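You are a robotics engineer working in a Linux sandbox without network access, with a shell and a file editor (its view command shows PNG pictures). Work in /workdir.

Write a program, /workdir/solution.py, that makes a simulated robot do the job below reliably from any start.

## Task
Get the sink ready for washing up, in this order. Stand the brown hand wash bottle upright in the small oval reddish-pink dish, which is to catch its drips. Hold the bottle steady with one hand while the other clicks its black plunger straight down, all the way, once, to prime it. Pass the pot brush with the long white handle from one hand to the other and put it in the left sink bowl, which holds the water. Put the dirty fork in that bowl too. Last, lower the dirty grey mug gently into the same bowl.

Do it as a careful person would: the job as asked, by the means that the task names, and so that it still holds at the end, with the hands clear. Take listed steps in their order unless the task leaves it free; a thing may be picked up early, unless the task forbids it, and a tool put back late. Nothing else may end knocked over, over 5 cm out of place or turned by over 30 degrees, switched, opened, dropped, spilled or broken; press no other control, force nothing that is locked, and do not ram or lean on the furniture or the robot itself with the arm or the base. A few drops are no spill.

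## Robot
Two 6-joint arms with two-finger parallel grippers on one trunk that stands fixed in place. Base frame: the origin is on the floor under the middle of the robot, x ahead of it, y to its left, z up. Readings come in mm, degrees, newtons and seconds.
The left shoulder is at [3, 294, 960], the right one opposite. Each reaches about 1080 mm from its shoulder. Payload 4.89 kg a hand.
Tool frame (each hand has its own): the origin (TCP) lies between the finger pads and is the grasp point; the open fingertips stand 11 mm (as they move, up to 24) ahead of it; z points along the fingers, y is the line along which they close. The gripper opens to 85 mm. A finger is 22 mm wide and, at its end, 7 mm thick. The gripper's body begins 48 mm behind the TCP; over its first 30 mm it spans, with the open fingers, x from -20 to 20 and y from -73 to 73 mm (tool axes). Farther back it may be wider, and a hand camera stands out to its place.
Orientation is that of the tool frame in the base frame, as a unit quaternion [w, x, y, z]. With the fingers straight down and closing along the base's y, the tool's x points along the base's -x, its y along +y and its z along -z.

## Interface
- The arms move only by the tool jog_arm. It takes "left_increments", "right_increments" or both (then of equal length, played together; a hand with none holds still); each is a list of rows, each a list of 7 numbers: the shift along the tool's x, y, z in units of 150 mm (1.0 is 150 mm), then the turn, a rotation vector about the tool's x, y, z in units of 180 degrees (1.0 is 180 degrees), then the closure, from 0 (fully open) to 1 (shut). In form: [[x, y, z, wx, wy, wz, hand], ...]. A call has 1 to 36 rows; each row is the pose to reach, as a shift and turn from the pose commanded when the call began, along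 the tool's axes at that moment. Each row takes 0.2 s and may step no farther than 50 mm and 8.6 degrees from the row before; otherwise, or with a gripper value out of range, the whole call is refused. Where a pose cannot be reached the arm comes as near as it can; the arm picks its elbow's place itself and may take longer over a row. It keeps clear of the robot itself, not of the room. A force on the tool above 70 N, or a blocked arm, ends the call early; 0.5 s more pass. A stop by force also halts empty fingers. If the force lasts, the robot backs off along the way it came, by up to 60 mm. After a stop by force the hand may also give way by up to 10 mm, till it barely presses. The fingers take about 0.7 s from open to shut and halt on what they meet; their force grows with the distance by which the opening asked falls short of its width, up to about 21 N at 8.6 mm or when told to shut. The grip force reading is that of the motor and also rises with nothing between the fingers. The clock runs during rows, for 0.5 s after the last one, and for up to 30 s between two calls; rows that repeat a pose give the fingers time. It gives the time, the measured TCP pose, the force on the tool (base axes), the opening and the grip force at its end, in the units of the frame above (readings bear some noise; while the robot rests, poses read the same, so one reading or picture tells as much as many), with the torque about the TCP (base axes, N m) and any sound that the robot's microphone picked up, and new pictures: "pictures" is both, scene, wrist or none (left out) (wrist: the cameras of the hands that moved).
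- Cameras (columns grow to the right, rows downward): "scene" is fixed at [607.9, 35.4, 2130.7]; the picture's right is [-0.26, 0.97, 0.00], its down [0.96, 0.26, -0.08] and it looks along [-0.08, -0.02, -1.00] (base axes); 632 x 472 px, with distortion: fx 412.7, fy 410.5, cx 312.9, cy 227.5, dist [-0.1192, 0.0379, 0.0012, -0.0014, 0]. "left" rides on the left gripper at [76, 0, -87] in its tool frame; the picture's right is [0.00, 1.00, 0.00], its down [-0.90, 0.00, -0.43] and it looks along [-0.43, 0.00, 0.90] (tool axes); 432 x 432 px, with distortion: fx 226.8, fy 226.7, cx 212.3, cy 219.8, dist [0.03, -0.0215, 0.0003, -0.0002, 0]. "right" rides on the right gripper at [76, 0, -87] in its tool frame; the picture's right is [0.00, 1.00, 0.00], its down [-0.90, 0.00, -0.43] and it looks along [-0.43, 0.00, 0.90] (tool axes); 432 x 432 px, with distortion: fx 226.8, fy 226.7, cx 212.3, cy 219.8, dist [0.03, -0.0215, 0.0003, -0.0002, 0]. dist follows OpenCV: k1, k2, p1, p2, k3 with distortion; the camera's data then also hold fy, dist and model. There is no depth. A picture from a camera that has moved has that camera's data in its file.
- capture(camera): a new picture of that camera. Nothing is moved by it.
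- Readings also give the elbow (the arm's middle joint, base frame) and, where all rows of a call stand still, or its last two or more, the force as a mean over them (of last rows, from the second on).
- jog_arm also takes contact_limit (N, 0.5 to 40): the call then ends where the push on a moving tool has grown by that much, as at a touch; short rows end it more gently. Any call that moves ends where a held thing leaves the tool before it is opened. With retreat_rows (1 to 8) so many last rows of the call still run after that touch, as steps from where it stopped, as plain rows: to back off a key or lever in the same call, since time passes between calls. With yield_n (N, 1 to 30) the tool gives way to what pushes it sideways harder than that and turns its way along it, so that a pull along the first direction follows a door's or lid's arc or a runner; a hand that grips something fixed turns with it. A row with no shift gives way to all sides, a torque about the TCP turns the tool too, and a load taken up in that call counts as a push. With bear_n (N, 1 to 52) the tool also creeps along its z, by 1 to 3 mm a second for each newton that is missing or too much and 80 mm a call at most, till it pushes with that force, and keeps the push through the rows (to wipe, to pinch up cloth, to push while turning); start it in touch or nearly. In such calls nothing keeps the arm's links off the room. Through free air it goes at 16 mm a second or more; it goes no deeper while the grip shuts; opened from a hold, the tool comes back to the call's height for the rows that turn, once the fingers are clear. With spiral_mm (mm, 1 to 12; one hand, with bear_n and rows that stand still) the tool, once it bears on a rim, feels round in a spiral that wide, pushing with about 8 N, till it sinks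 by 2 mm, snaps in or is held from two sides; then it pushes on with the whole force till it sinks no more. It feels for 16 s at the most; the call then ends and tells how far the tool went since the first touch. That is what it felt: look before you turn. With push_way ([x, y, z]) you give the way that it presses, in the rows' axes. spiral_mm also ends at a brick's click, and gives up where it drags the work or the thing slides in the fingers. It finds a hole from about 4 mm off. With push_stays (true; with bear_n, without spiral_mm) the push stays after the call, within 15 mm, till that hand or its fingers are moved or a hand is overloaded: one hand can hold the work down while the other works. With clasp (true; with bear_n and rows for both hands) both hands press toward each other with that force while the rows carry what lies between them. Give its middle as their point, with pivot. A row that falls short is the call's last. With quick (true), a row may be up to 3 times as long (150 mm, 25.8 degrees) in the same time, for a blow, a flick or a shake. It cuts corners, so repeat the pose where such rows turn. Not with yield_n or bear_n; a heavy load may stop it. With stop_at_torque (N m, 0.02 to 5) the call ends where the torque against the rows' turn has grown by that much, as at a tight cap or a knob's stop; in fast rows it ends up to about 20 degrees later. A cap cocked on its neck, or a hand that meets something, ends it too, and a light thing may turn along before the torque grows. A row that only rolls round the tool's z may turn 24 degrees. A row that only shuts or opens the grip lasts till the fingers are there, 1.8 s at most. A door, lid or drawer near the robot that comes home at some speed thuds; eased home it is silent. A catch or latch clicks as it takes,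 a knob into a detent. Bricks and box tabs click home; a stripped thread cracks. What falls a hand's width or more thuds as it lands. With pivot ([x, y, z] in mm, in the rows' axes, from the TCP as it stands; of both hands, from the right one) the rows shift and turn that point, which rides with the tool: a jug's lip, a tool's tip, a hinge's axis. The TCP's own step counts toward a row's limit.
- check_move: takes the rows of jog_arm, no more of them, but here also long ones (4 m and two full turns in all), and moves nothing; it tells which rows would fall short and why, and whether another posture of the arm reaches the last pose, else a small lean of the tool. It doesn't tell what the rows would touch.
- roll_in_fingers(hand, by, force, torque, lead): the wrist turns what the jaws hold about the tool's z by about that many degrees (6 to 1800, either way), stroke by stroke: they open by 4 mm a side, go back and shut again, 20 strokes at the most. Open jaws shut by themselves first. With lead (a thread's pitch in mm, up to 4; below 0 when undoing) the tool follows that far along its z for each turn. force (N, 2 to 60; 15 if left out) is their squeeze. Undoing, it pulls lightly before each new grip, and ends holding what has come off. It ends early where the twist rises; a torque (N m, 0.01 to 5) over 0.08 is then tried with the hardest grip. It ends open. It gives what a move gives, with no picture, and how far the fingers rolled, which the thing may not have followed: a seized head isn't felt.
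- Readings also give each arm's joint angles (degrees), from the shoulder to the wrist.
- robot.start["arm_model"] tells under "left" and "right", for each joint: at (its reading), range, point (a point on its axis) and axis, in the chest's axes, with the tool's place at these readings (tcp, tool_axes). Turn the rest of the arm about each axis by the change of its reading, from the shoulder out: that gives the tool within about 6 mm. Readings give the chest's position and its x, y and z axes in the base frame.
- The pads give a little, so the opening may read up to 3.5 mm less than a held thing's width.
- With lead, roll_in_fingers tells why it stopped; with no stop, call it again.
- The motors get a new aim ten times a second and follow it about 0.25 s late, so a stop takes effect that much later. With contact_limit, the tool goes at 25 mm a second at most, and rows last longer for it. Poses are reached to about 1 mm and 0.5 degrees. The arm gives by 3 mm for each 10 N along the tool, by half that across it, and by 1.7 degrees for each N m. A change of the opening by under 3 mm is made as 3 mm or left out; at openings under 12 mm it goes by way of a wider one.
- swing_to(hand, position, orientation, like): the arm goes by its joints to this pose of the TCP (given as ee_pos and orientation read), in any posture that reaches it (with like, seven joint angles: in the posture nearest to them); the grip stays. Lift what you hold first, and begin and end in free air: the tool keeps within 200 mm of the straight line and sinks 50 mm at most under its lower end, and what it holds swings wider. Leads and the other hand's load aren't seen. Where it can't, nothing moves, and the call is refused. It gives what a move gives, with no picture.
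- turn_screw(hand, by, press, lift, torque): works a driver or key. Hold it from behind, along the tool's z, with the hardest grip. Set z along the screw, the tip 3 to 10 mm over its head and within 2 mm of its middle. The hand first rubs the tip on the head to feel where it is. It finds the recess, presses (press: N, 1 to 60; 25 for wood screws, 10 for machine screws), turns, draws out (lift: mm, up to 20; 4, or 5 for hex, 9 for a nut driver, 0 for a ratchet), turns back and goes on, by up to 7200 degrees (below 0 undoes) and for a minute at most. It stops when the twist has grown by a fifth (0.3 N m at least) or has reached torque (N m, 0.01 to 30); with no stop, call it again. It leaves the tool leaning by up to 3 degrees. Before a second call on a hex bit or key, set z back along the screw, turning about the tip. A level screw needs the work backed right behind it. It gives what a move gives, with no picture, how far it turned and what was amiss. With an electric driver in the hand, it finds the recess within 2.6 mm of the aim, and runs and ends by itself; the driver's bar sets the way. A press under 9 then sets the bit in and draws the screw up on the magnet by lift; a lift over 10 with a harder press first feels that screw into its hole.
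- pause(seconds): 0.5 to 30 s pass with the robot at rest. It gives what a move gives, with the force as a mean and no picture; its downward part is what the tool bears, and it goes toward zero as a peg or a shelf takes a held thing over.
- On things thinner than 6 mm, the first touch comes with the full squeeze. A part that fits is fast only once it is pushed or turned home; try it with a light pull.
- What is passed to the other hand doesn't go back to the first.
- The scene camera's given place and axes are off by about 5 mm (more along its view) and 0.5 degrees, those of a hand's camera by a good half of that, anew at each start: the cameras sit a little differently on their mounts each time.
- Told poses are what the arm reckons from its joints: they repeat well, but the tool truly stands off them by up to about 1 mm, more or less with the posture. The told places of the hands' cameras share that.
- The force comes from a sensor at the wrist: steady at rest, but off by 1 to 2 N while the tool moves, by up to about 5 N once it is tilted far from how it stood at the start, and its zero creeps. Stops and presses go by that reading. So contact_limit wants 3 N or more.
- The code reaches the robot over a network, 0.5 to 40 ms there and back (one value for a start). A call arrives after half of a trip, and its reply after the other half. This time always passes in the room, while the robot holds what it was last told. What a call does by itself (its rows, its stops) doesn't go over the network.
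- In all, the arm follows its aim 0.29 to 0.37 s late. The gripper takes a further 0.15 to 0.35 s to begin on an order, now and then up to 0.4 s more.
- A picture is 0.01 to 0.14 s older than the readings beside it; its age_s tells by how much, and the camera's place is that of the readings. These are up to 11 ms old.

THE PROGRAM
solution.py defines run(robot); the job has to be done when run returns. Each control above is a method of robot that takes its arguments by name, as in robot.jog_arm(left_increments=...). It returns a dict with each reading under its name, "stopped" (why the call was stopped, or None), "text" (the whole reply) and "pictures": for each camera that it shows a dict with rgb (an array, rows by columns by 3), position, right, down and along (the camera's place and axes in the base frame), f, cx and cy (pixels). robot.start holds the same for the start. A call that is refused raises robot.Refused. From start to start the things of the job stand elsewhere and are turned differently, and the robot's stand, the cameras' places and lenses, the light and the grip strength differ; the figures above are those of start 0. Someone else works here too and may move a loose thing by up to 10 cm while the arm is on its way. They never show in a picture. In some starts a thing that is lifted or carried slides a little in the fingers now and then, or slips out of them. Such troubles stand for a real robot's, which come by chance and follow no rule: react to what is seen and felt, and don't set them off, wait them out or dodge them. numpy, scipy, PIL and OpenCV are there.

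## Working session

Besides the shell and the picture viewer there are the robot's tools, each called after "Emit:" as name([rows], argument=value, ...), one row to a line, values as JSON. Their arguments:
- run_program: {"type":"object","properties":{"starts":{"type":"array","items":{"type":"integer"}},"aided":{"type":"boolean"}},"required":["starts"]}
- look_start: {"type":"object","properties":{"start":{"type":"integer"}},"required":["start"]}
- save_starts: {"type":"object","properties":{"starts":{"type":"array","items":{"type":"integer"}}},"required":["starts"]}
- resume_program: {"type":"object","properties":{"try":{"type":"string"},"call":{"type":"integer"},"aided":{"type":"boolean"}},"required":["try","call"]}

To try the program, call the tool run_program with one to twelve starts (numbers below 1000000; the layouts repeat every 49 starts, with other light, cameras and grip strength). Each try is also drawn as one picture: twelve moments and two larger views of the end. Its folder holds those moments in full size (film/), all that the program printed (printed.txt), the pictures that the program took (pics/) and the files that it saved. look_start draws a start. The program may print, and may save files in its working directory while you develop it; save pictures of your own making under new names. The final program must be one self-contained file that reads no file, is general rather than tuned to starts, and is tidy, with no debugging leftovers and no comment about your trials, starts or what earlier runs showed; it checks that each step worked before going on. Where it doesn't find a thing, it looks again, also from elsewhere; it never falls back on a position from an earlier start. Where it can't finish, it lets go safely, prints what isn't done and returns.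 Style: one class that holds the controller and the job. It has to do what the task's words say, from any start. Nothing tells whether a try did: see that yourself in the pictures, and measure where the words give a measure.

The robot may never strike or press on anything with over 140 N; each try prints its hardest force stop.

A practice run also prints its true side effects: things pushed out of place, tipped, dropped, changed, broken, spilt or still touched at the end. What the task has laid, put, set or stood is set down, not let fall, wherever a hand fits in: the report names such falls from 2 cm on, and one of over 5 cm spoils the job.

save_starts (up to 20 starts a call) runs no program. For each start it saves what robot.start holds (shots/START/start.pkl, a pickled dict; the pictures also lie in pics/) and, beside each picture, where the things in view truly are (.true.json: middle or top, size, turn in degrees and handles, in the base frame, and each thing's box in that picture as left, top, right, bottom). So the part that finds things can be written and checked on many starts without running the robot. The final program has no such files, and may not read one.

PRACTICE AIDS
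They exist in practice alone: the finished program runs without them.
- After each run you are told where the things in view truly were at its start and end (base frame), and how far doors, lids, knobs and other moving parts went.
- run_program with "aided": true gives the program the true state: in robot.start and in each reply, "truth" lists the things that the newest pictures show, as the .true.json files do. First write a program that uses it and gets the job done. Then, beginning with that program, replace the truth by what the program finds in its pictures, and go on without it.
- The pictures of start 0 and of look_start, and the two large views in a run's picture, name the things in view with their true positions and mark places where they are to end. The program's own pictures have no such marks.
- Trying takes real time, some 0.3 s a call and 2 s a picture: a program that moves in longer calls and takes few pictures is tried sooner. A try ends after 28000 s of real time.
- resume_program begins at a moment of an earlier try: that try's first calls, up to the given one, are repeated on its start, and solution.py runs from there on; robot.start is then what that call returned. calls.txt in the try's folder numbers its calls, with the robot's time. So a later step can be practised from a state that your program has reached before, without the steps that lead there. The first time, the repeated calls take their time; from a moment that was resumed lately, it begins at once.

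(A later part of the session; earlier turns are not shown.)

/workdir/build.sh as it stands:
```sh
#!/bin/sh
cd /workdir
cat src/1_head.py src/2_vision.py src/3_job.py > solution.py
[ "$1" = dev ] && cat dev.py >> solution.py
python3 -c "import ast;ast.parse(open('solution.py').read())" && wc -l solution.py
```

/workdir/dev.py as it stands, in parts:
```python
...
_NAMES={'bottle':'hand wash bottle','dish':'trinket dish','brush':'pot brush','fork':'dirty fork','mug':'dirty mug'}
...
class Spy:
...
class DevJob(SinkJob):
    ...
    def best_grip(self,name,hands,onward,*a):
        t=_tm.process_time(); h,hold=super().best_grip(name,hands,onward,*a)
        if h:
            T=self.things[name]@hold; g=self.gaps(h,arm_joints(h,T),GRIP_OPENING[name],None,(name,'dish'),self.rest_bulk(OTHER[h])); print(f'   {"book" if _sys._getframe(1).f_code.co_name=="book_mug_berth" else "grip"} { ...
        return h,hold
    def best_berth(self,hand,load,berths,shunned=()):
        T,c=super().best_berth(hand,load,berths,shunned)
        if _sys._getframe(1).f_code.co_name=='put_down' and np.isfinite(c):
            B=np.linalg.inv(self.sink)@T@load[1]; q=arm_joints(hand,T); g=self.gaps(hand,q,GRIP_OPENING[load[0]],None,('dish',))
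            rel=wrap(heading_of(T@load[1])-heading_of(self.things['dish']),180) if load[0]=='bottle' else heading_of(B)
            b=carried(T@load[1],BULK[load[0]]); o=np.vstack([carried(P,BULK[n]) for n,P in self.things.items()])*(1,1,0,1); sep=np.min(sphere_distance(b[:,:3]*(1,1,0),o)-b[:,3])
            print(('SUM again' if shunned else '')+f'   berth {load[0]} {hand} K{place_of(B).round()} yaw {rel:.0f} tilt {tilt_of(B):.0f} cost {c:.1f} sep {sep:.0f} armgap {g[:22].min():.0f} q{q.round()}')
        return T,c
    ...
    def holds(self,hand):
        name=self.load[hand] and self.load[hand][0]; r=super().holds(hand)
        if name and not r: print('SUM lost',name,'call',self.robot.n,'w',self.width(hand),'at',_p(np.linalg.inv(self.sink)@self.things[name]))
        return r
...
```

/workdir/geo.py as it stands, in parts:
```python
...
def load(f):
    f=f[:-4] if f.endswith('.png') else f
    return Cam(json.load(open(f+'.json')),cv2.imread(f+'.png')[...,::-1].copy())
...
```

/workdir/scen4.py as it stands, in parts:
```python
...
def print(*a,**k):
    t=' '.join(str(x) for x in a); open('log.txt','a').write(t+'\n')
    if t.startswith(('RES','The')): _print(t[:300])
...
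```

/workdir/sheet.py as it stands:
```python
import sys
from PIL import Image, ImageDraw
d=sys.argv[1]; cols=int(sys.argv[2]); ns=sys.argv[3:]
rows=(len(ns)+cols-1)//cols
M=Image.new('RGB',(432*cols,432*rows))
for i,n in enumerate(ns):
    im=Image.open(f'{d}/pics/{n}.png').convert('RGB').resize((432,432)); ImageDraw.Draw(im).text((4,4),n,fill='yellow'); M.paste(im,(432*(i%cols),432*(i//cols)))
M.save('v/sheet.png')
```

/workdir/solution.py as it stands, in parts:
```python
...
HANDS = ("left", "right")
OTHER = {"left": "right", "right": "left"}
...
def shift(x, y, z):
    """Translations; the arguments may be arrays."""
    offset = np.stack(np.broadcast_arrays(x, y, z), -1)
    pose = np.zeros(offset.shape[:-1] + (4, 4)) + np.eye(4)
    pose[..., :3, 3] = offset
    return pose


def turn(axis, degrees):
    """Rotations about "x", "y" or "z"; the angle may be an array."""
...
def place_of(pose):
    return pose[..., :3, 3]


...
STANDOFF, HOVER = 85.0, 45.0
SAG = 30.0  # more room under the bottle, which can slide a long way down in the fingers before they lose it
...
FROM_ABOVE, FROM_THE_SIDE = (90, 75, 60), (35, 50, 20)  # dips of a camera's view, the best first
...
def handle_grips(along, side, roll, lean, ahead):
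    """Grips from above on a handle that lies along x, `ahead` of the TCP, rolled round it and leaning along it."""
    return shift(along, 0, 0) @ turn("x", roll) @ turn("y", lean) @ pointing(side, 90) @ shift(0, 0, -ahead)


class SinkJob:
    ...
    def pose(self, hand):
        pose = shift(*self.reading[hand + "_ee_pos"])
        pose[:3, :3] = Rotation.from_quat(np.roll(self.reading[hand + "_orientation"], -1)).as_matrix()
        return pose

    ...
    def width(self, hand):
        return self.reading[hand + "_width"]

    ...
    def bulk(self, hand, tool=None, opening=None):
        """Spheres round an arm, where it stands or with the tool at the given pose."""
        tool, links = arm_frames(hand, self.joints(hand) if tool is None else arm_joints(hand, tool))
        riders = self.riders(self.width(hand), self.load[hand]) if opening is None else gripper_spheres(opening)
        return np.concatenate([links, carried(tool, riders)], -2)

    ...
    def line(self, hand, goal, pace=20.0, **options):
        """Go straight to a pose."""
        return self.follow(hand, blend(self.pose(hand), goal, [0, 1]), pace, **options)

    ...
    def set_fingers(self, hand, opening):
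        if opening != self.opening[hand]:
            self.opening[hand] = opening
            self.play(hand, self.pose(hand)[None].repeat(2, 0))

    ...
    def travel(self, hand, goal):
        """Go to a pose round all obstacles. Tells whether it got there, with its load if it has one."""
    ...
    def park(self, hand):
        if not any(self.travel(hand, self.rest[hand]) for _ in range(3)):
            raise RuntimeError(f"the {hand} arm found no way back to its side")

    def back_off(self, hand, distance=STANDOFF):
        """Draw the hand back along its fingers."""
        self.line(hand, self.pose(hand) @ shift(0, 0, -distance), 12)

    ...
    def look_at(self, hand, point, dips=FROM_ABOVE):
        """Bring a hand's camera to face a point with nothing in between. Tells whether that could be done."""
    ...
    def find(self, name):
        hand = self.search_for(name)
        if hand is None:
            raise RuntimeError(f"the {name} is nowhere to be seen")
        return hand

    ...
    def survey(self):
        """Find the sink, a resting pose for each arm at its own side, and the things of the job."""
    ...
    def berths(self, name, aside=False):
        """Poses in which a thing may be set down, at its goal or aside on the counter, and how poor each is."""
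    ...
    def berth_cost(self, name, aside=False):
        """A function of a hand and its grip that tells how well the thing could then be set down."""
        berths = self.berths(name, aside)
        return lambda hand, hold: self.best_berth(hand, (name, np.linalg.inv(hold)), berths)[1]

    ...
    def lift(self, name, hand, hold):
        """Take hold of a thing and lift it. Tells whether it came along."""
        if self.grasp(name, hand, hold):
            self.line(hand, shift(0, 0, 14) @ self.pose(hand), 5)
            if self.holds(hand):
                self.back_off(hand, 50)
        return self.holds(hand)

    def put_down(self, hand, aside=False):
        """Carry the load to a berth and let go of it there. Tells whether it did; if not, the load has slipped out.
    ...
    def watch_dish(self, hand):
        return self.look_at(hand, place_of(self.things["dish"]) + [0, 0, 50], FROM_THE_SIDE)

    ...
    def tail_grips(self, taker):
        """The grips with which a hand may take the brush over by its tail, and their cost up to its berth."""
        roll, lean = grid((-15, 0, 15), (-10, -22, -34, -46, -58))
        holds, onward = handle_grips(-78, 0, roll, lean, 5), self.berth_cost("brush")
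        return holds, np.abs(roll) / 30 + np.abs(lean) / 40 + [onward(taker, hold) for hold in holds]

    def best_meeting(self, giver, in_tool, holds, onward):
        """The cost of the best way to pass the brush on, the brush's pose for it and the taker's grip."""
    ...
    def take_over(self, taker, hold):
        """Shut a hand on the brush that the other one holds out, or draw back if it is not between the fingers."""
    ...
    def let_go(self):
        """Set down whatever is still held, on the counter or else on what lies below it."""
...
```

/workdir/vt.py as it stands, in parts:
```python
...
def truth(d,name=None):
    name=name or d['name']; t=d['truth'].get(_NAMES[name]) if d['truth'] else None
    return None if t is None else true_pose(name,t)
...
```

View /workdir/v/sheet.png

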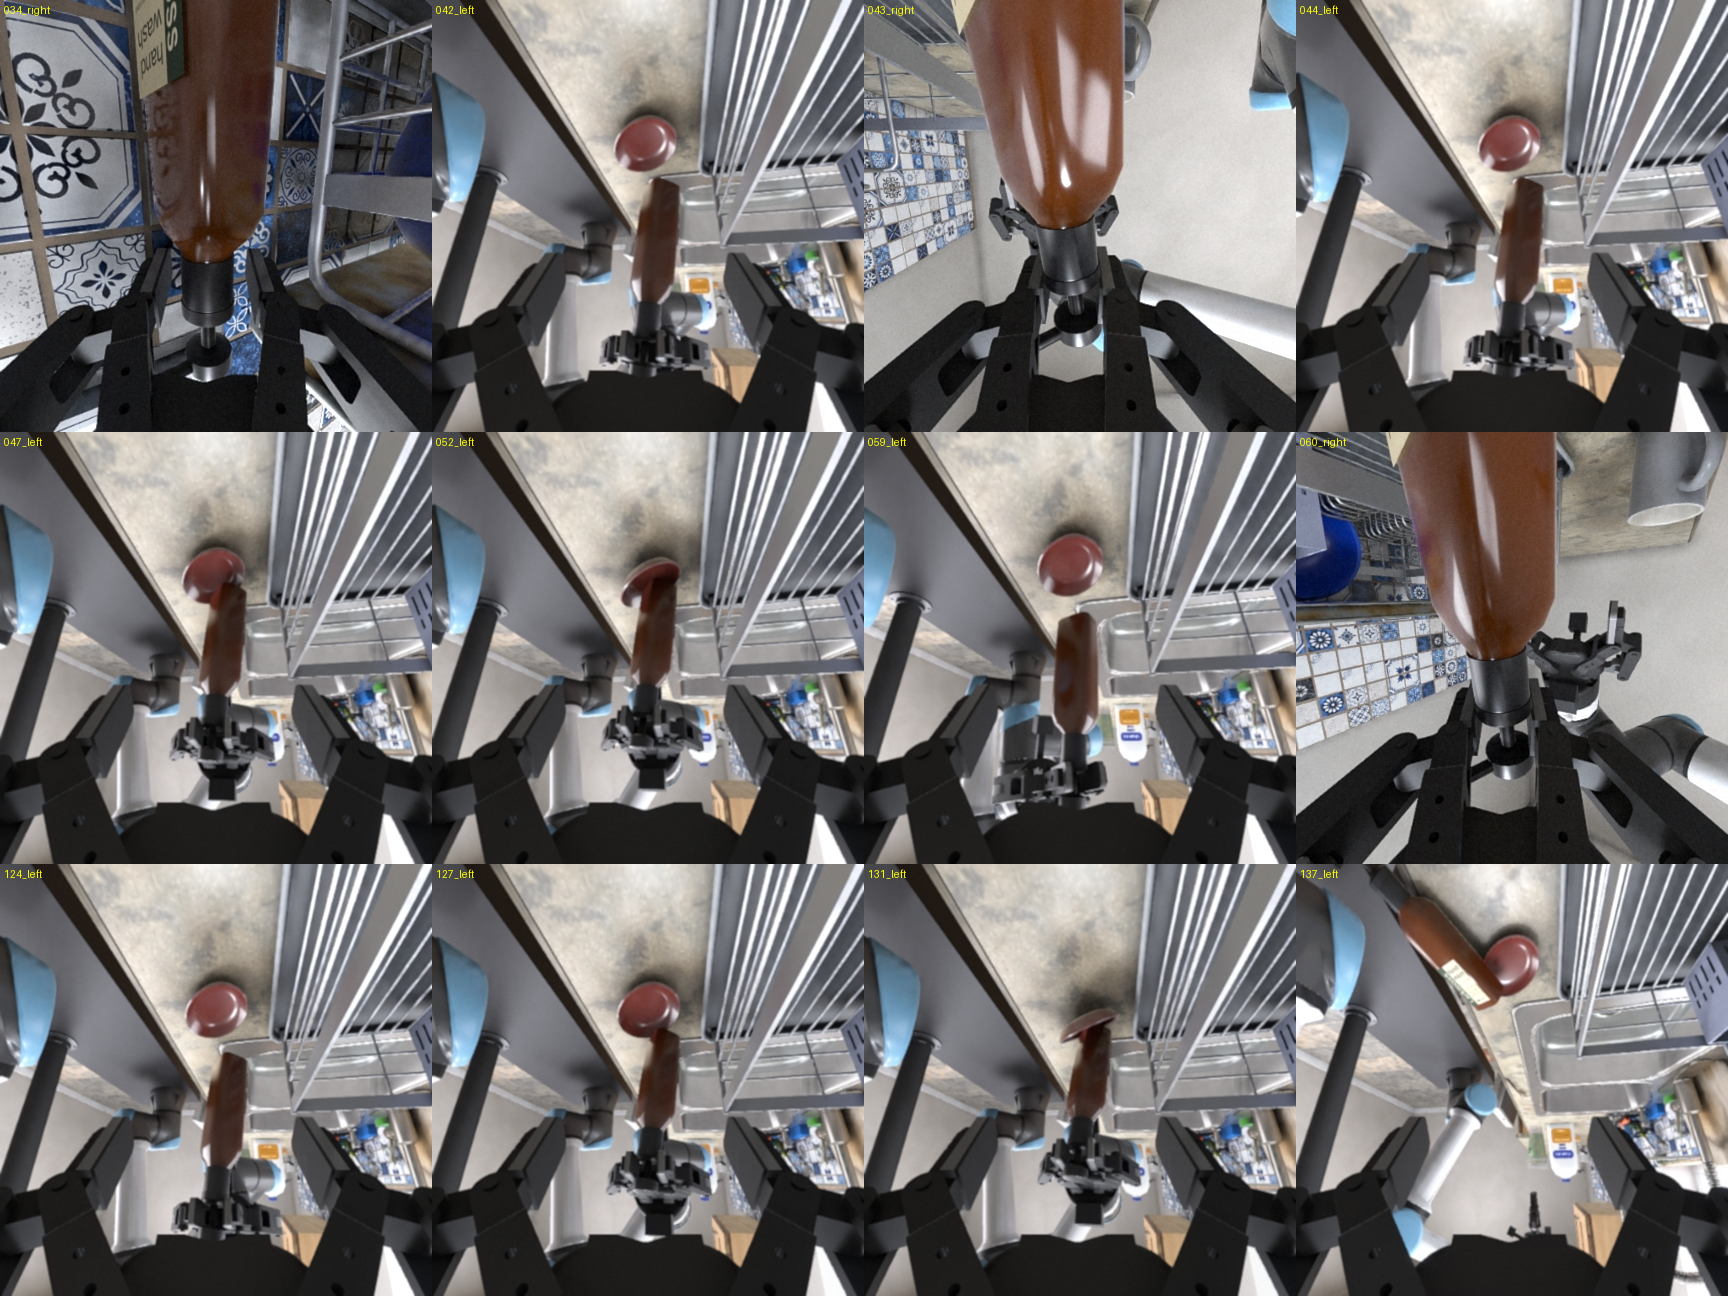

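```bash
cd /workdir && sed -n 62,139p runs/038_start136/calls.txt | tr '\n' ';'; ls runs/038_start136/film runs/038_start136/pics | grep png | tr '\n' ' '; cat runs/038_start130/pics/043_right.json
```

```text
62 159.5 s jog_arm;63 163.2 s jog_arm;64 164.8 s jog_arm;65 167.3 s jog_arm;66 177.3 s jog_arm;67 182.1 s jog_arm;68 182.1 s capture;69 209.2 s jog_arm;70 211.1 s jog_arm;71 211.1 s capture;72 215.3 s jog_arm;73 215.3 s capture;74 219.2 s jog_arm;75 219.3 s capture;76 221.8 s jog_arm;77 223.3 s jog_arm;78 225.2 s jog_arm;79 227.0 s jog_arm;80 235.8 s jog_arm;81 240.1 s jog_arm;82 246.0 s jog_arm;83 250.7 s jog_arm;84 252.8 s jog_arm;85 258.7 s jog_arm;86 265.2 s jog_arm;87 270.4 s jog_arm;88 275.7 s jog_arm;89 277.5 s jog_arm;90 279.2 s jog_arm;91 281.7 s jog_arm;92 287.1 s jog_arm;93 293.4 s jog_arm;94 298.2 s jog_arm;95 303.5 s jog_arm;96 305.3 s jog_arm;97 307.0 s jog_arm;98 309.6 s jog_arm;99 314.3 s jog_arm;100 322.2 s jog_arm;101 328.9 s jog_arm;102 334.3 s jog_arm;103 336.0 s jog_arm;104 337.8 s jog_arm;105 340.3 s jog_arm;106 346.9 s jog_arm;107 354.5 s jog_arm;108 359.5 s jog_arm;109 364.8 s jog_arm;110 366.6 s jog_arm;111 368.3 s jog_arm;112 370.8 s jog_arm;113 375.8 s jog_arm;114 383.1 s jog_arm;115 388.9 s jog_arm;116 394.2 s jog_arm;117 395.9 s jog_arm;118 398.1 s jog_arm;119 400.6 s jog_arm;120 406.4 s jog_arm;121 412.0 s jog_arm;122 416.8 s jog_arm;123 422.1 s jog_arm;124 423.9 s jog_arm;125 425.6 s jog_arm;126 428.1 s jog_arm;127 432.9 s jog_arm;128 440.1 s jog_arm;129 445.6 s jog_arm;130 450.9 s jog_arm;131 452.6 s jog_arm;132 454.4 s jog_arm;133 456.9 s jog_arm;134 462.1 s jog_arm;135 467.1 s jog_arm;136 471.8 s jog_arm;137 473.4 s jog_arm;138 476.4 s jog_arm;139 478.3 s jog_arm;00_0s.png 01_16s.png 02_54s.png 03_74s.png 04_107s.png 05_139s.png 06_167s.png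 07_236s.png 08_282s.png 09_334s.png 10_422s.png 11_478s.png 000_left.png 000_right.png 000_scene.png 001_left.png 002_right.png 003_scene.png 007_left.png 010_left.png 012_left.png 016_right.png 020_left.png 023_left.png 030_right.png 033_right.png 035_right.png 045_left.png 046_right.png 047_left.png 049_left.png 053_left.png 060_left.png 061_left.png 062_left.png 063_left.png 067_right.png 070_right.png 072_right.png 088_right.png 092_right.png 094_right.png 096_right.png {"position": [351.2, 81.4, 1105.0], "right": [-0.9996, 0.0312, 0.0004], "down": [-0.0066, -0.2231, 0.9747], "along": [0.0305, 0.9743, 0.2232], "f": 226.8, "cx": 212.3, "cy": 219.8, "fy": 226.7, "dist": [0.03, -0.0215, 0.0003, -0.0002, 0], "model": "radial", "age_s": 0.026}
```

View /workdir/runs/038_start136/film.png

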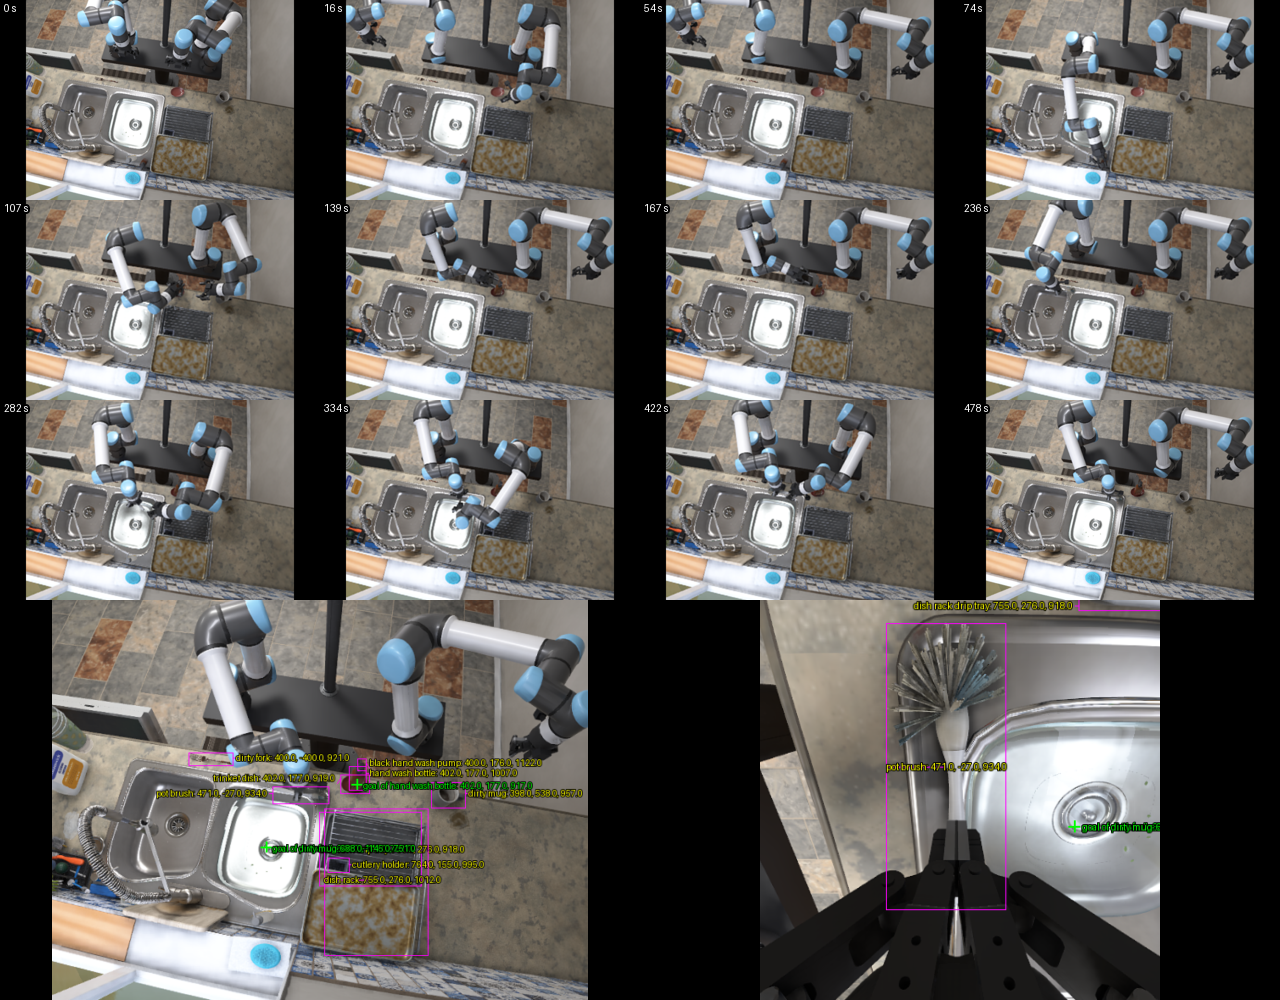

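```bash
cd /workdir && cat > probe.py <<'E'
import json
def run(robot):
    r = robot.start
    print({k: r[k] for k in r if k.endswith(('_ee_pos','_orientation','_width','_contact_force','_moment','grip_force'))})
    for cam in ('left','right','scene'):
        r = robot.capture(camera=cam)
        t = r.get('truth')
        things = t if isinstance(t, list) else t
        s = json.dumps(things)
        open(f'truth_{cam}.json','w').write(s)
        for th in (things if isinstance(things,list) else things.get('things', [])):
            d = json.dumps(th)
            if any(w in d for w in ('brush','hand wash','dish"')): print(cam, d[:500])
E
cp probe.py solution.py
```

```text
(no output)
```

Emit:
resume_program(try="038_start136", call=83, aided=true)

```text
start 136: the program ran to its end; ended at 251 s after 3 calls; force stops 0; side effects: sink brush is still touched; picture: runs/039_start136/film.png
truly, at the start (base frame, mm): hand wash bottle middle [958.0, 26.0, 1007.0], turned 163.0 degrees; trinket dish middle [402.0, 177.0, 919.0], turned -73.0 degrees; black hand wash pump middle [959.0, 28.0, 1122.0], slid to -0.0 (shut 0.0, open 12.0); pot brush middle [689.0, -622.0, 770.0], turned 12.0 degrees; left sink bowl top [688.0, -145.0, 751.0], turned -90.0 degrees; dirty fork middle [400.0, -400.0, 921.0], turned -90.0 degrees; dirty mug middle [398.0, 538.0, 957.0], turned 90.0 degrees
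truly, at the end (base frame, mm): hand wash bottle middle [402.0, 177.0, 1007.0], turned -76.0 degrees; trinket dish middle [402.0, 177.0, 919.0], turned -73.0 degrees; black hand wash pump middle [400.0, 176.0, 1122.0], slid to -0.0 (shut 0.0, open 12.0); pot brush middle [500.0, -104.0, 994.0], turned -146.0 degrees; left sink bowl top [688.0, -145.0, 751.0], turned -90.0 degrees; dirty fork middle [400.0, -400.0, 921.0], turned -90.0 degrees; dirty mug middle [398.0, 538.0, 957.0], turned 90.0 degrees; cutlery holder middle [764.0, 155.0, 995.0], turned -90.0 degrees; dish rack middle [755.0, 276.0, 1012.0], turned -90.0 degrees; dish rack drip tray middle [755.0, 276.0, 918.0], turned -90.0 degrees; grey hand soap pump middle [951.0, -70.0, 1078.0], slid to -0.0 (shut 0.0, open 12.0); hand soap bottle middle [953.0, -69.0, 984.0], turned -63.0 degrees; baking pan middle [872.0, 245.0, 1120.0], turned -90.0 degrees
truly, parts that move: black hand wash pump slides from 0 (shut) to 12 (open) mm: -0 at the start, -0 to 12 on the way, -0 at the end; utensil drawer slides from 0 (shut) to 400 (open) mm: 0 at the start, 0 to 0 on the way, 0 at the end; grey hand soap pump slides from 0 (shut) to 12 (open) mm: -0 at the start, -0 to -0 on the way, -0 at the end; pull-down spray head slides from 0 (shut) to 60 (open) mm: -0 at the start, -0 to -0 on the way, -0 at the end; tap spout turns from 0 (shut) to -75 (open) degrees: 0 at the start, 0 to 0 on the way, 0 at the end; soap dispenser pump slides from 0 (shut) to 14 (open) mm: -0 at the start, -0 to -0 on the way, -0 at the end; tap lever turns from 0 (shut) to 40 (open) degrees: 0 at the start, 0 to 0 on the way, 0 at the end; tap heat collar turns from 0 (shut) to 60 (open) degrees: 0 at the start, 0 to 0 on the way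, 0 at the end
{'left_ee_pos': [566.5, -32.1, 1018.4], 'left_orientation': [0.214, 0.905, 0.286, -0.233], 'left_contact_force': [-0.5, 0.9, -0.5], 'left_moment': [-0.15, -0.08, 0.11], 'left_width': 40.0, 'left_grip_force': 0.6, 'right_ee_pos': [500.5, -93.0, 1012.4], 'right_orientation': [-0.001, -0.339, 0.941, 0.005], 'right_contact_force': [-0.1, 0.0, -0.3], 'right_moment': [0.01, 0.02, 0.02], 'right_width': 12.8, 'right_grip_force': 26.9}
left {"name": "hand wash bottle", "centre": [402.0, 177.0, 1007.0], "size": [49.0, 41.0, 187.0], "yaw": -76.0, "tilt": 0, "foot_top_z": [914.0, 1101.0]}
left {"name": "trinket dish", "centre": [402.0, 177.0, 919.0], "size": [110.0, 80.0, 18.0], "yaw": -73.0, "tilt": 0, "foot_top_z": [910.0, 928.0]}
left {"name": "black hand wash pump", "centre": [400.0, 176.0, 1122.0], "handles": [[402.0, 177.0, 1132.0]], "moves": "slides", "axis": [0.0, 0.0, -1.0], "now": -0.0, "shut_open": [0.0, 12.0]}
left {"name": "pot brush", "centre": [500.0, -104.0, 994.0], "size": [219.0, 65.0, 44.0], "yaw": -146.0, "tilt": 40, "foot_top_z": [904.0, 1084.0]}
right {"name": "hand wash bottle", "centre": [402.0, 177.0, 1007.0], "size": [49.0, 41.0, 187.0], "yaw": -76.0, "tilt": 0, "foot_top_z": [914.0, 1101.0]}
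right {"name": "trinket dish", "centre": [402.0, 177.0, 919.0], "size": [110.0, 80.0, 18.0], "yaw": -73.0, "tilt": 0, "foot_top_z": [910.0, 928.0]}
right {"name": "black hand wash pump", "centre": [400.0, 176.0, 1122.0], "handles": [[402.0, 177.0, 1132.0]], "moves": "slides", "axis": [0.0, 0.0, -1.0], "now": -0.0, "shut_open": [0.0, 12.0]}
right {"name": "pot brush", "centre": [500.0, -104.0, 994.0], "size": [219.0, 65.0, 44.0], "yaw": -146.0, "tilt": 40, "foot_top_z": [904.0, 1084.0]}
scene {"name": "hand wash bottle", "centre": [402.0, 177.0, 1007.0], "size": [49.0, 41.0, 187.0], "yaw": -76.0, "tilt": 0, "foot_top_z": [914.0, 1101.0]}
scene {"name": "trinket dish", "centre": [402.0, 177.0, 919.0], "size": [110.0, 80.0, 18.0], "yaw": -73.0, "tilt": 0, "foot_top_z": [910.0, 928.0]}
scene {"name": "black hand wash pump", "centre": [400.0, 176.0, 1122.0], "handles": [[402.0, 177.0, 1132.0]], "moves": "slides", "axis": [0.0, 0.0, -1.0], "now": -0.0, "shut_open": [0.0, 12.0]}
scene {"name": "pot brush", "centre": [500.0, -104.0, 994.0], "size": [219.0, 65.0, 44.0], "yaw": -146.0, "tilt": 40, "foot_top_z": [904.0, 1084.0]}
```

Emit:
resume_program(try="038_start130", call=31, aided=true)

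```text
start 130: the program ran to its end; ended at 81 s after 3 calls; force stops 0; side effects: amber soap is still touched; picture: runs/040_start130/film.png
truly, at the start (base frame, mm): hand wash bottle middle [865.0, 42.0, 1007.0], turned -9.0 degrees; trinket dish middle [355.0, 181.0, 919.0], turned 63.0 degrees; black hand wash pump middle [865.0, 39.0, 1122.0], slid to -0.0 (shut 0.0, open 12.0); pot brush middle [589.0, -622.0, 770.0], turned 12.0 degrees; left sink bowl top [588.0, -145.0, 751.0], turned -90.0 degrees; dirty fork middle [297.0, -326.0, 921.0], turned -77.0 degrees; dirty mug middle [308.0, 429.0, 957.0], turned -122.0 degrees; cutlery holder middle [664.0, 155.0, 995.0], turned -90.0 degrees
truly, at the end (base frame, mm): hand wash bottle middle [364.0, 165.0, 1064.0], turned 53.0 degrees; trinket dish middle [355.0, 181.0, 919.0], turned 63.0 degrees; black hand wash pump middle [355.0, 181.0, 1178.0], slid to -0.0 (shut 0.0, open 12.0); pot brush middle [589.0, -622.0, 770.0], turned 12.0 degrees; left sink bowl top [588.0, -145.0, 751.0], turned -90.0 degrees; dirty fork middle [297.0, -326.0, 921.0], turned -77.0 degrees; dirty mug middle [308.0, 429.0, 957.0], turned -122.0 degrees; dish rack middle [655.0, 276.0, 1012.0], turned -90.0 degrees; dish rack drip tray middle [655.0, 276.0, 918.0], turned -90.0 degrees; cutlery holder middle [664.0, 155.0, 995.0], turned -90.0 degrees; baking pan middle [772.0, 245.0, 1120.0], turned -90.0 degrees
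truly, parts that move: black hand wash pump slides from 0 (shut) to 12 (open) mm: -0 at the start, -0 to -0 on the way, -0 at the end; pull-down spray head slides from 0 (shut) to 60 (open) mm: -0 at the start, -0 to -0 on the way, -0 at the end; tap spout turns from 0 (shut) to -75 (open) degrees: 0 at the start, 0 to 0 on the way, 0 at the end; utensil drawer slides from 0 (shut) to 400 (open) mm: 0 at the start, 0 to 0 on the way, 0 at the end; grey hand soap pump slides from 0 (shut) to 12 (open) mm: -0 at the start, -0 to -0 on the way, -0 at the end
{'left_ee_pos': [377.4, 313.0, 1117.4], 'left_orientation': [0.228, 0.717, 0.6, -0.272], 'left_contact_force': [-1.0, -2.3, -0.5], 'left_moment': [0.11, -0.1, 0.01], 'left_width': 85.1, 'left_grip_force': 0.0, 'right_ee_pos': [355.0, 183.0, 1159.8], 'right_orientation': [0.448, -0.543, 0.56, 0.436], 'right_contact_force': [-0.3, 1.0, -1.9], 'right_moment': [-0.15, -0.03, 0.02], 'right_width': 25.9, 'right_grip_force': 41.4}
left {"name": "hand wash bottle", "centre": [364.0, 165.0, 1064.0], "size": [49.0, 41.0, 187.0], "yaw": 53.0, "tilt": 10, "foot_top_z": [967.0, 1161.0]}
left {"name": "trinket dish", "centre": [355.0, 181.0, 919.0], "size": [110.0, 80.0, 18.0], "yaw": 63.0, "tilt": 0, "foot_top_z": [910.0, 928.0]}
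left {"name": "black hand wash pump", "centre": [355.0, 181.0, 1178.0], "handles": [[352.0, 184.0, 1187.0]], "moves": "slides", "axis": [0.09, -0.15, -0.98], "now": -0.0, "shut_open": [0.0, 12.0]}
left {"name": "pot brush", "centre": [589.0, -622.0, 770.0], "size": [219.0, 65.0, 44.0], "yaw": 12.0, "tilt": 11, "foot_top_z": [740.0, 800.0]}
right {"name": "hand wash bottle", "centre": [364.0, 165.0, 1064.0], "size": [49.0, 41.0, 187.0], "yaw": 53.0, "tilt": 10, "foot_top_z": [967.0, 1161.0]}
right {"name": "trinket dish", "centre": [355.0, 181.0, 919.0], "size": [110.0, 80.0, 18.0], "yaw": 63.0, "tilt": 0, "foot_top_z": [910.0, 928.0]}
right {"name": "black hand wash pump", "centre": [355.0, 181.0, 1178.0], "handles": [[352.0, 184.0, 1187.0]], "moves": "slides", "axis": [0.09, -0.15, -0.98], "now": -0.0, "shut_open": [0.0, 12.0]}
right {"name": "pot brush", "centre": [589.0, -622.0, 770.0], "size": [219.0, 65.0, 44.0], "yaw": 12.0, "tilt": 11, "foot_top_z": [740.0, 800.0]}
scene {"name": "hand wash bottle", "centre": [364.0, 165.0, 1064.0], "size": [49.0, 41.0, 187.0], "yaw": 53.0, "tilt": 10, "foot_top_z": [967.0, 1161.0]}
scene {"name": "trinket dish", "centre": [355.0, 181.0, 919.0], "size": [110.0, 80.0, 18.0], "yaw": 63.0, "tilt": 0, "foot_top_z": [910.0, 928.0]}
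scene {"name": "black hand wash pump", "centre": [355.0, 181.0, 1178.0], "handles": [[352.0, 184.0, 1187.0]], "moves": "slides", "axis": [0.09, -0.15, -0.98], "now": -0.0, "shut_open": [0.0, 12.0]}
scene {"name": "pot brush", "centre": [589.0, -622.0, 770.0], "size": [219.0, 65.0, 44.0], "yaw": 12.0, "tilt": 11, "foot_top_z": [740.0, 800.0]}
```

```bash
cd /workdir; ls runs/039_start136/pics runs/040_start130/pics | tr '\n' ' '; python3 sheet.py runs/039_start136 3 $(ls runs/039_start136/pics | grep png | sed 's/.png//' | tail -3)
```

```text
runs/039_start136/pics: 109_left.json 109_left.png 110_right.json 110_right.png 111_scene.json 111_scene.png  runs/040_start130/pics: 043_left.json 043_left.png 044_right.json 044_right.png 045_scene.json 045_scene.png 
```

View /workdir/v/sheet.png

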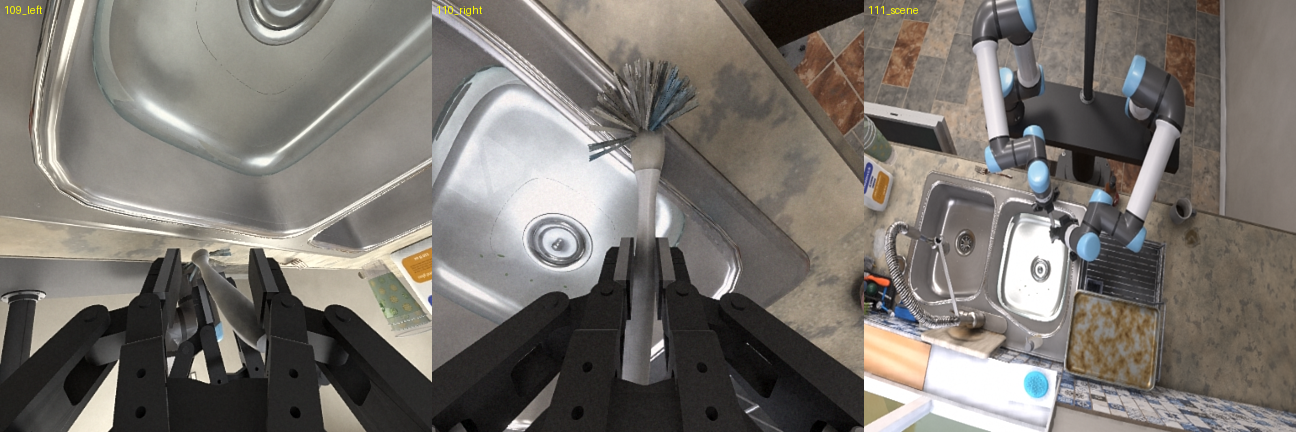

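```bash
cd /workdir && cp solution_v8.py solution.py && cat scen4.py && wc -l dev.py && sed -n 1,80p dev.py && ls *.py && ls runs | sed 's/_.*//' | uniq -c | tail -14
```

```text
# ======================= HELD THING SITS ELSEWHERE SCENARIO (dev only) =======================
class HighJob(DevJob):
    d=np.zeros(3)
    def lift(self,name,hand,hold):
        ok=super().lift(name,hand,hold)
        if ok and name=='brush' and self.d.any():
            self.load[hand]=name,self.load[hand][1]@shift(*self.d); print('RES believed brush off by',self.d); self.d=np.zeros(3)
        return ok
    def spot_load(self,hand):
        name,in_tool=self.load[hand]; V=[]; _v=self.view
        def view(c): V.append(_v(c)); return V[-1]
        self.view=view; new=super().spot_load(hand); del self.view
        t=self.robot.truth[_NAMES[name]]; tool=self.pose(hand); T=true_pose(name,t); m=np.array([[0,0,93.*(name=='bottle')]])
        _pk.dump(dict(V=V,tool=tool,in_tool=in_tool,t=t,hand=hand,name=name),open(f'held_{self.robot.n:03d}.pkl','wb'))
        e=lambda I: T[:3,:3].T@(apply(tool@I,m)[0]-apply(T,m)[0])
        print('RES',name,'err before',e(in_tool),'after',e(new),'turned',round(apart(in_tool,new)[1],1),'match',round(locate_held(name,V,tool,in_tool,self.random)[1],1),'true tilt',t['tilt'])
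        return new
    def take_over(self,taker,hold):
        r=super().take_over(taker,hold); print('RES take',r,self.width(taker)); return r
    def run(self):
        b=self.robot.start['pictures']['left']['rgb'].sum()
        self.survey(); self.d=np.array([(0,0,0),(22,0,0),(-22,0,0),(0,0,9),(0,0,0),(30,0,0)][int(b)%6],float)
        for step in (self.stand_bottle,self.prime_pump,self.move_brush):
            self.failures=0
            while not step() and self.failures<4: self.failures+=1
            print('RES',step.__name__,self.failures)
        for h in HANDS: self.park(h)
def print(*a,**k):
    t=' '.join(str(x) for x in a); open('log.txt','a').write(t+'\n')
    if t.startswith(('RES','The')): _print(t[:300])
def run(robot):
    job=HighJob(Spy(robot)); job.run()
104 dev.py


# ======================= DEV OVERLAY =======================
import pickle as _pk, time as _tm, json as _js, sys as _sys
np.set_printoptions(precision=1, suppress=True, linewidth=200)
_LOG=[]; _print=print
def print(*a,**k):
    t=' '.join(str(x) for x in a); _LOG.append(t)
    if MOCK: _print(t)
    else:
        open('log.txt','a').write(t+'\n')
        if t.startswith(('Stopped','Not done','calls','SUM')): _print(t[:260])
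_NAMES={'bottle':'hand wash bottle','dish':'trinket dish','brush':'pot brush','fork':'dirty fork','mug':'dirty mug'}
def _things(rep):
    t=rep.get('truth')
    if t is None: return {}
    return {x['name']:x for x in (t['things'] if isinstance(t,dict) else t)}
def true_pose(name,t):
    P=shift(t['centre'][0],t['centre'][1],t['foot_top_z'][0])@turn('z',t['yaw'])
    if name=='mug': P=P@shift(-19,0,0)
    if name=='brush': P=P@shift(0,-6,0); P[2,3]=t['centre'][2]-6
    return P
def tilt_of(pose): return np.degrees(np.arccos(np.clip(pose[..., 2, 2], -1, 1)))
def _p(P): return f"{place_of(P)} yaw {heading_of(P):.0f} tilt {tilt_of(P):.0f}"
class Spy:
    def __init__(s,r): s.r=r; s.start=r.start; s.Refused=r.Refused; s.n=0; s.truth=_things(r.start); s.job=None; s.t0=_tm.time()
    def __getattr__(s,k):
        f=getattr(s.r,k)
        def g(**kw):
            rep=f(**kw); s.n+=1
            s.fresh=_things(rep); s.truth.update(s.fresh)
            if k=='capture': s.pic=rep['pictures'][kw['camera']]
            if k=='jog_arm':
                for h in HANDS:
                    if h+'_increments' in kw:
                        rows=kw[h+'_increments']; o={a:b for a,b in kw.items() if 'incr' not in a}
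                        fr=_sys._getframe(1); st=[]
                        while fr and len(st)<5 and fr.f_code.co_name!='run': st.append(fr.f_code.co_name); fr=fr.f_back
                        snd=[x for x in rep['text'].split('\n') if 'sound' in x.lower() or 'heard' in x.lower()]
                        print(f"#{s.n} t{rep['t']:.1f} {h[0].upper()} {'<'.join(st[1:])} n{len(rows)} {o or ''} p{np.array(rep[h+'_ee_pos'])} F{np.array(rep[h+'_contact_force'])} M{np.round(rep[h+'_moment'],2).tolist()} w{rep[h+'_width']} g{rep[h+'_grip_force']} {rep['stopped'] or ''} {snd or ''}")
            return rep
        return g
class DevJob(SinkJob):
    def play(self,hand,poses,**o):
        ok=super().play(hand,poses,**o)
        d,a=apart(self.pose(hand),poses[-1])
        if ok and (d>3 or a>1.5): print(f'   off by {d:.1f} mm {a:.1f} deg q',self.joints(hand),'want',arm_joints(hand,poses[-1]))
        if not ok and 'contact_limit' not in o: 
            print('SUM !!! NOT OK',self.robot.n,hand,round(d),round(a),self.reading['stopped']); print(self.reading['text'])
            if not MOCK: _pk.dump((hand,poses,self.pose(hand)),open(f'notok_{self.robot.n}.pkl','wb'))
        return ok
    def route(self,hand,goal,margin):
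        t=_tm.process_time(); w=super().route(hand,goal,margin); t=_tm.process_time()-t
        if w is None or t>4: print(f'   route {hand} margin {margin} {"FAILED" if w is None else "ok"} {t:.1f}s')
        return w
    def best_grip(self,name,hands,onward,*a):
        t=_tm.process_time(); h,hold=super().best_grip(name,hands,onward,*a)
        if h:
            T=self.things[name]@hold; g=self.gaps(h,arm_joints(h,T),GRIP_OPENING[name],None,(name,'dish'),self.rest_bulk(OTHER[h])); print(f'   {"book" if _sys._getframe(1).f_code.co_name=="book_mug_berth" else "grip"} {name} {h} gaps {g[:22].min():.0f} {g[22:30].min():.0f} {g[30:].min():.0f} ahead {place_of(np.linalg.inv(hold)@shift(0,0,171))[2]:.0f} z{T[:3,2]*100} x{T[:3,0]*100} q{arm_joints(h,T)} {_tm.process_time()-t:.1f}s')
        return h,hold
    def best_berth(self,hand,load,berths,shunned=()):
        T,c=super().best_berth(hand,load,berths,shunned)
        if _sys._getframe(1).f_code.co_name=='put_down' and np.isfinite(c):
            B=np.linalg.inv(self.sink)@T@load[1]; q=arm_joints(hand,T); g=self.gaps(hand,q,GRIP_OPENING[load[0]],None,('dish',))
            rel=wrap(heading_of(T@load[1])-heading_of(self.things['dish']),180) if load[0]=='bottle' else heading_of(B)
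            b=carried(T@load[1],BULK[load[0]]); o=np.vstack([carried(P,BULK[n]) for n,P in self.things.items()])*(1,1,0,1); sep=np.min(sphere_distance(b[:,:3]*(1,1,0),o)-b[:,3])
            print(('SUM again' if shunned else '')+f'   berth {load[0]} {hand} K{place_of(B).round()} yaw {rel:.0f} tilt {tilt_of(B):.0f} cost {c:.1f} sep {sep:.0f} armgap {g[:22].min():.0f} q{q.round()}')
        return T,c
    def label(self,tag,name,cam,pic,extra=None):
        if MOCK: return
        _pk.dump(dict(pic=pic,truth=self.robot.fresh,all=dict(self.robot.truth),sink=self.sink,cam=cam,name=name,things=dict(self.things),load=dict(self.load),mount=dict(self.mount),
                      tools={h:self.pose(h) for h in HANDS},width={h:self.width(h) for h in HANDS},extra=extra),open(f'lab_{self.robot.n:03d}_{tag}_{name}_{cam}.pkl','wb'))
    def find_sink(self):
        super().find_sink(); b=self.robot.truth.get('left sink bowl')
        print('   sink',flat(self.sink),b and b['top'],'mount',self.mount)
    def spot(self,name,hand,around=None):
        before=self.things.get(name); keep=dict(self.things); t0=_tm.process_time(); r=super().spot(name,hand,around); now=self.things; self.things=keep
        self.label('spot' if around is None else 'find',name,hand,self.robot.pic,(_FOUND[0],_FOUND[1],around)); self.things=now
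        t=self.robot.fresh.get(_NAMES[name]); P=_FOUND[0]; msg=f'#{self.robot.n} spot {name} {hand} {"ok" if r else "NO"} match {_FOUND[1]:.1f} {_tm.process_time()-t0:.1f}s'
        if P is not None: msg+=f' K{flat(np.linalg.inv(self.sink)@P)}'
base0.py
bv.py
dev.py
e1.py
e2.py
e3.py
e4.py
e5.py
e6.py
e7.py
e8.py
ed.py
endv.py
fix.py
g16.py
g17.py
geo.py
kin.py
lm.py
mock.py
mont.py
probe.py
res93.py
scen.py
scen2.py
scen3.py
scen4.py
seq.py
shapes.py
sheet.py
solution.py
solution_023.py
solution_v7.py
solution_v8.py
t1.py
t10.py
t11.py
t12.py
t13.py
t2.py
t3.py
t4.py
t5.py
t6.py
t7.py
t8.py
t9.py
tab.py
tab2.py
tk.py
vb.py
vc.py
ve.py
ve2.py
vf.py
vg.py
vh.py
vk.py
vk2.py
vl.py
vm.py
vs.py
vsl.py
vt.py
vw.py
      1 027
      1 028
      8 029
     12 030
      1 031
     10 032
      1 033
      1 034
      1 035
      8 036
     12 037
     12 038
      1 039
      1 040
```

```bash
cd /workdir && sed -n 80,104p dev.py && cat > scen5.py <<'E'


# ======================= DATA ON HELD THINGS (dev only) =======================
class DataJob(DevJob):
    def sample(self,hand,true,believed):
        name=self.load[hand][0]; pics=[]
        for c in HANDS:
            p=dict(self.robot.capture(camera=c)['pictures'][c]); p['position']=p['position']+self.pose(c)[:3,:3]@self.mount[c]; pics.append(p)
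        scr=np.vstack([self.bulk(h,opening=self.width(h)) for h in HANDS])
        _pk.dump(dict(pics=pics,screens=scr,tool=self.pose(hand),true=true,believed=believed,t=self.robot.truth.get(_NAMES[name]),hand=hand,name=name,width=self.width(hand),sink=self.sink,things=dict(self.things)),open(f'hd_{self.robot.n:03d}.pkl','wb'))
    def run(self):
        R=np.random.default_rng(int(self.robot.start['pictures']['left']['rgb'].sum()))
        self.survey()
        self.find('bottle'); hand,hold=self.best_grip('bottle',HANDS,self.berth_cost('bottle'))
        if self.lift('bottle',hand,hold):
            true=self.load[hand][1]
            for k in range(4):
                self.failures=k
                B=np.linalg.inv(shift(0,0,R.uniform(-8,8))@turn('y',R.uniform(-18,18))@turn('z',R.uniform(-8,8))@turn('x',R.uniform(-12,12)))@true@shift(0,0,R.uniform(0,30))
                self.park(OTHER[hand])
                goal,_=self.best_berth(hand,('bottle',B),self.berths('bottle'))
                if goal is None or not self.travel(hand,shift(0,0,HOVER+SAG)@goal): continue
                self.watch_dish(OTHER[hand]); self.sample(hand,true,B)
            self.failures=0; self.put_down(hand)
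        for attempt in range(3):
            self.find('brush'); takes={h:self.tail_grips(OTHER[h]) for h in HANDS}
            giver,hold=self.best_grip('brush',HANDS,lambda hand,hold:self.best_meeting(hand,np.linalg.inv(hold),*takes[hand])[0])
            if self.lift('brush',giver,hold): break
        taker=OTHER[giver]; B=self.load[giver][1]; self.set_fingers(taker,40.)
        for k in range(5):
            true=self.load[giver][1]; self.failures=k%3
            self.park(taker)
            _,brush,_h=self.best_meeting(giver,B,*takes[giver])
            if not self.travel(giver,shift(0,0,25*(k>2))@brush@np.linalg.inv(B)): print('RES no way',k); continue
            for j in range(2):
                self.failures=4*j
                if self.look_at(taker,place_of(self.pose(giver)@B),FROM_THE_SIDE): self.sample(giver,true,B)
            self.failures=0; self.park(taker)
            _,brush,hold=self.best_meeting(giver,true,*takes[giver])
            if brush is None or k==4: break
            if self.travel(giver,brush@np.linalg.inv(true)) and self.travel(taker,brush@hold@shift(0,0,-STANDOFF)) and self.take_over(taker,hold):
                G=self.pose(giver); sgn=np.sign(true[0,0])
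                M=G@turn('y',-sgn*R.uniform(7,13))@np.linalg.inv(G)
                T=self.pose(taker); M=shift(*(M@G@true)[:3,0]*R.uniform(-6,9))@M
                self.set_fingers(giver,self.width(giver)+5)
                self.line(taker,M@T,3); self.set_fingers(giver,0.)
                new=np.linalg.inv(self.pose(giver))@self.pose(taker)@self.load[taker][1]
                self.load[taker]=None; self.set_fingers(taker,40.); self.back_off(taker); self.load[giver]='brush',new
                if not self.holds(giver): break
            else: print('RES no take',k)
        self.let_go()
def print(*a,**k):
    t=' '.join(str(x) for x in a); open('log.txt','a').write(t+'\n')
    if t.startswith(('RES','The')): _print(t[:300])
def run(robot):
    job=DataJob(Spy(robot)); job.run()
E
./build.sh dev && cat scen5.py >> solution.py && python3 - <<'E'
exec(open('/workdir/solution.py').read().replace('def run(robot):','def run0(robot):'))
import numpy as np
hold=handle_grips(-4.,180.,0.,0.,12); true=np.linalg.inv(hold); print(true.round(1))
sgn=np.sign(true[0,0]); print((hold@turn('y',-sgn*10)@true).round(2))
E
```

```text
        if P is not None: msg+=f' K{flat(np.linalg.inv(self.sink)@P)}'
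        big=not r
        if r and before is not None:
            d,a=apart(before,self.things[name]); msg+=f' moved {d:.1f} {a:.0f}'; big=d>15 and bowl_inset(self.last_place(name),'left')<0
        if t and P is not None:
            E=np.linalg.inv(true_pose(name,t))@P; msg+=f' err {place_of(E)} {heading_of(E):.0f} tilt {t["tilt"]}'; big|=r and length(place_of(E)[:2])>12
        print(('SUM ' if big else '')+msg)
        return r
    def holds(self,hand):
        name=self.load[hand] and self.load[hand][0]; r=super().holds(hand)
        if name and not r: print('SUM lost',name,'call',self.robot.n,'w',self.width(hand),'at',_p(np.linalg.inv(self.sink)@self.things[name]))
        return r
    def lower(self,hand,goal,*a):
        r=super().lower(hand,goal,*a); print(('' if r else 'SUM')+f'   lowered {r} {place_of(self.pose(hand)-goal)}'); return r
    def prime_pump(self):
        r=super().prime_pump()
        if not r: print('SUM prime failed',self.robot.n)
        return r
_FOUND=[None,0]; _locate=locate
def locate(*a,**k):
    _FOUND[:]=_locate(*a,**k); return tuple(_FOUND)
MOCK=False
def run(robot):
    job=DevJob(Spy(robot)); job.run()
    print('calls',job.robot.n,'t',job.reading['t'],'real',round(_tm.time()-job.robot.t0),'cpu',round(_tm.process_time()))
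1540 solution.py
```

```bash
cd /workdir && python3 - <<'E'
import sys
exec(open('/workdir/solution_v8.py').read())
hold=handle_grips(-4.,180.,0.,0.,12); true=np.linalg.inv(hold); print(true.round(1))
sgn=np.sign(true[0,0]); print((hold@turn('y',-sgn*10)@true).round(2))
E
rm -f log.txt
```

```text
[[ 1. -0. -0.  4.]
 [-0. -1. -0. -0.]
 [-0.  0. -1. 12.]
 [ 0.  0.  0.  1.]]
[[ 0.98  0.    0.17 -2.14]
 [ 0.    1.   -0.    0.  ]
 [-0.17  0.    0.98 -0.51]
 [ 0.    0.    0.    1.  ]]
```

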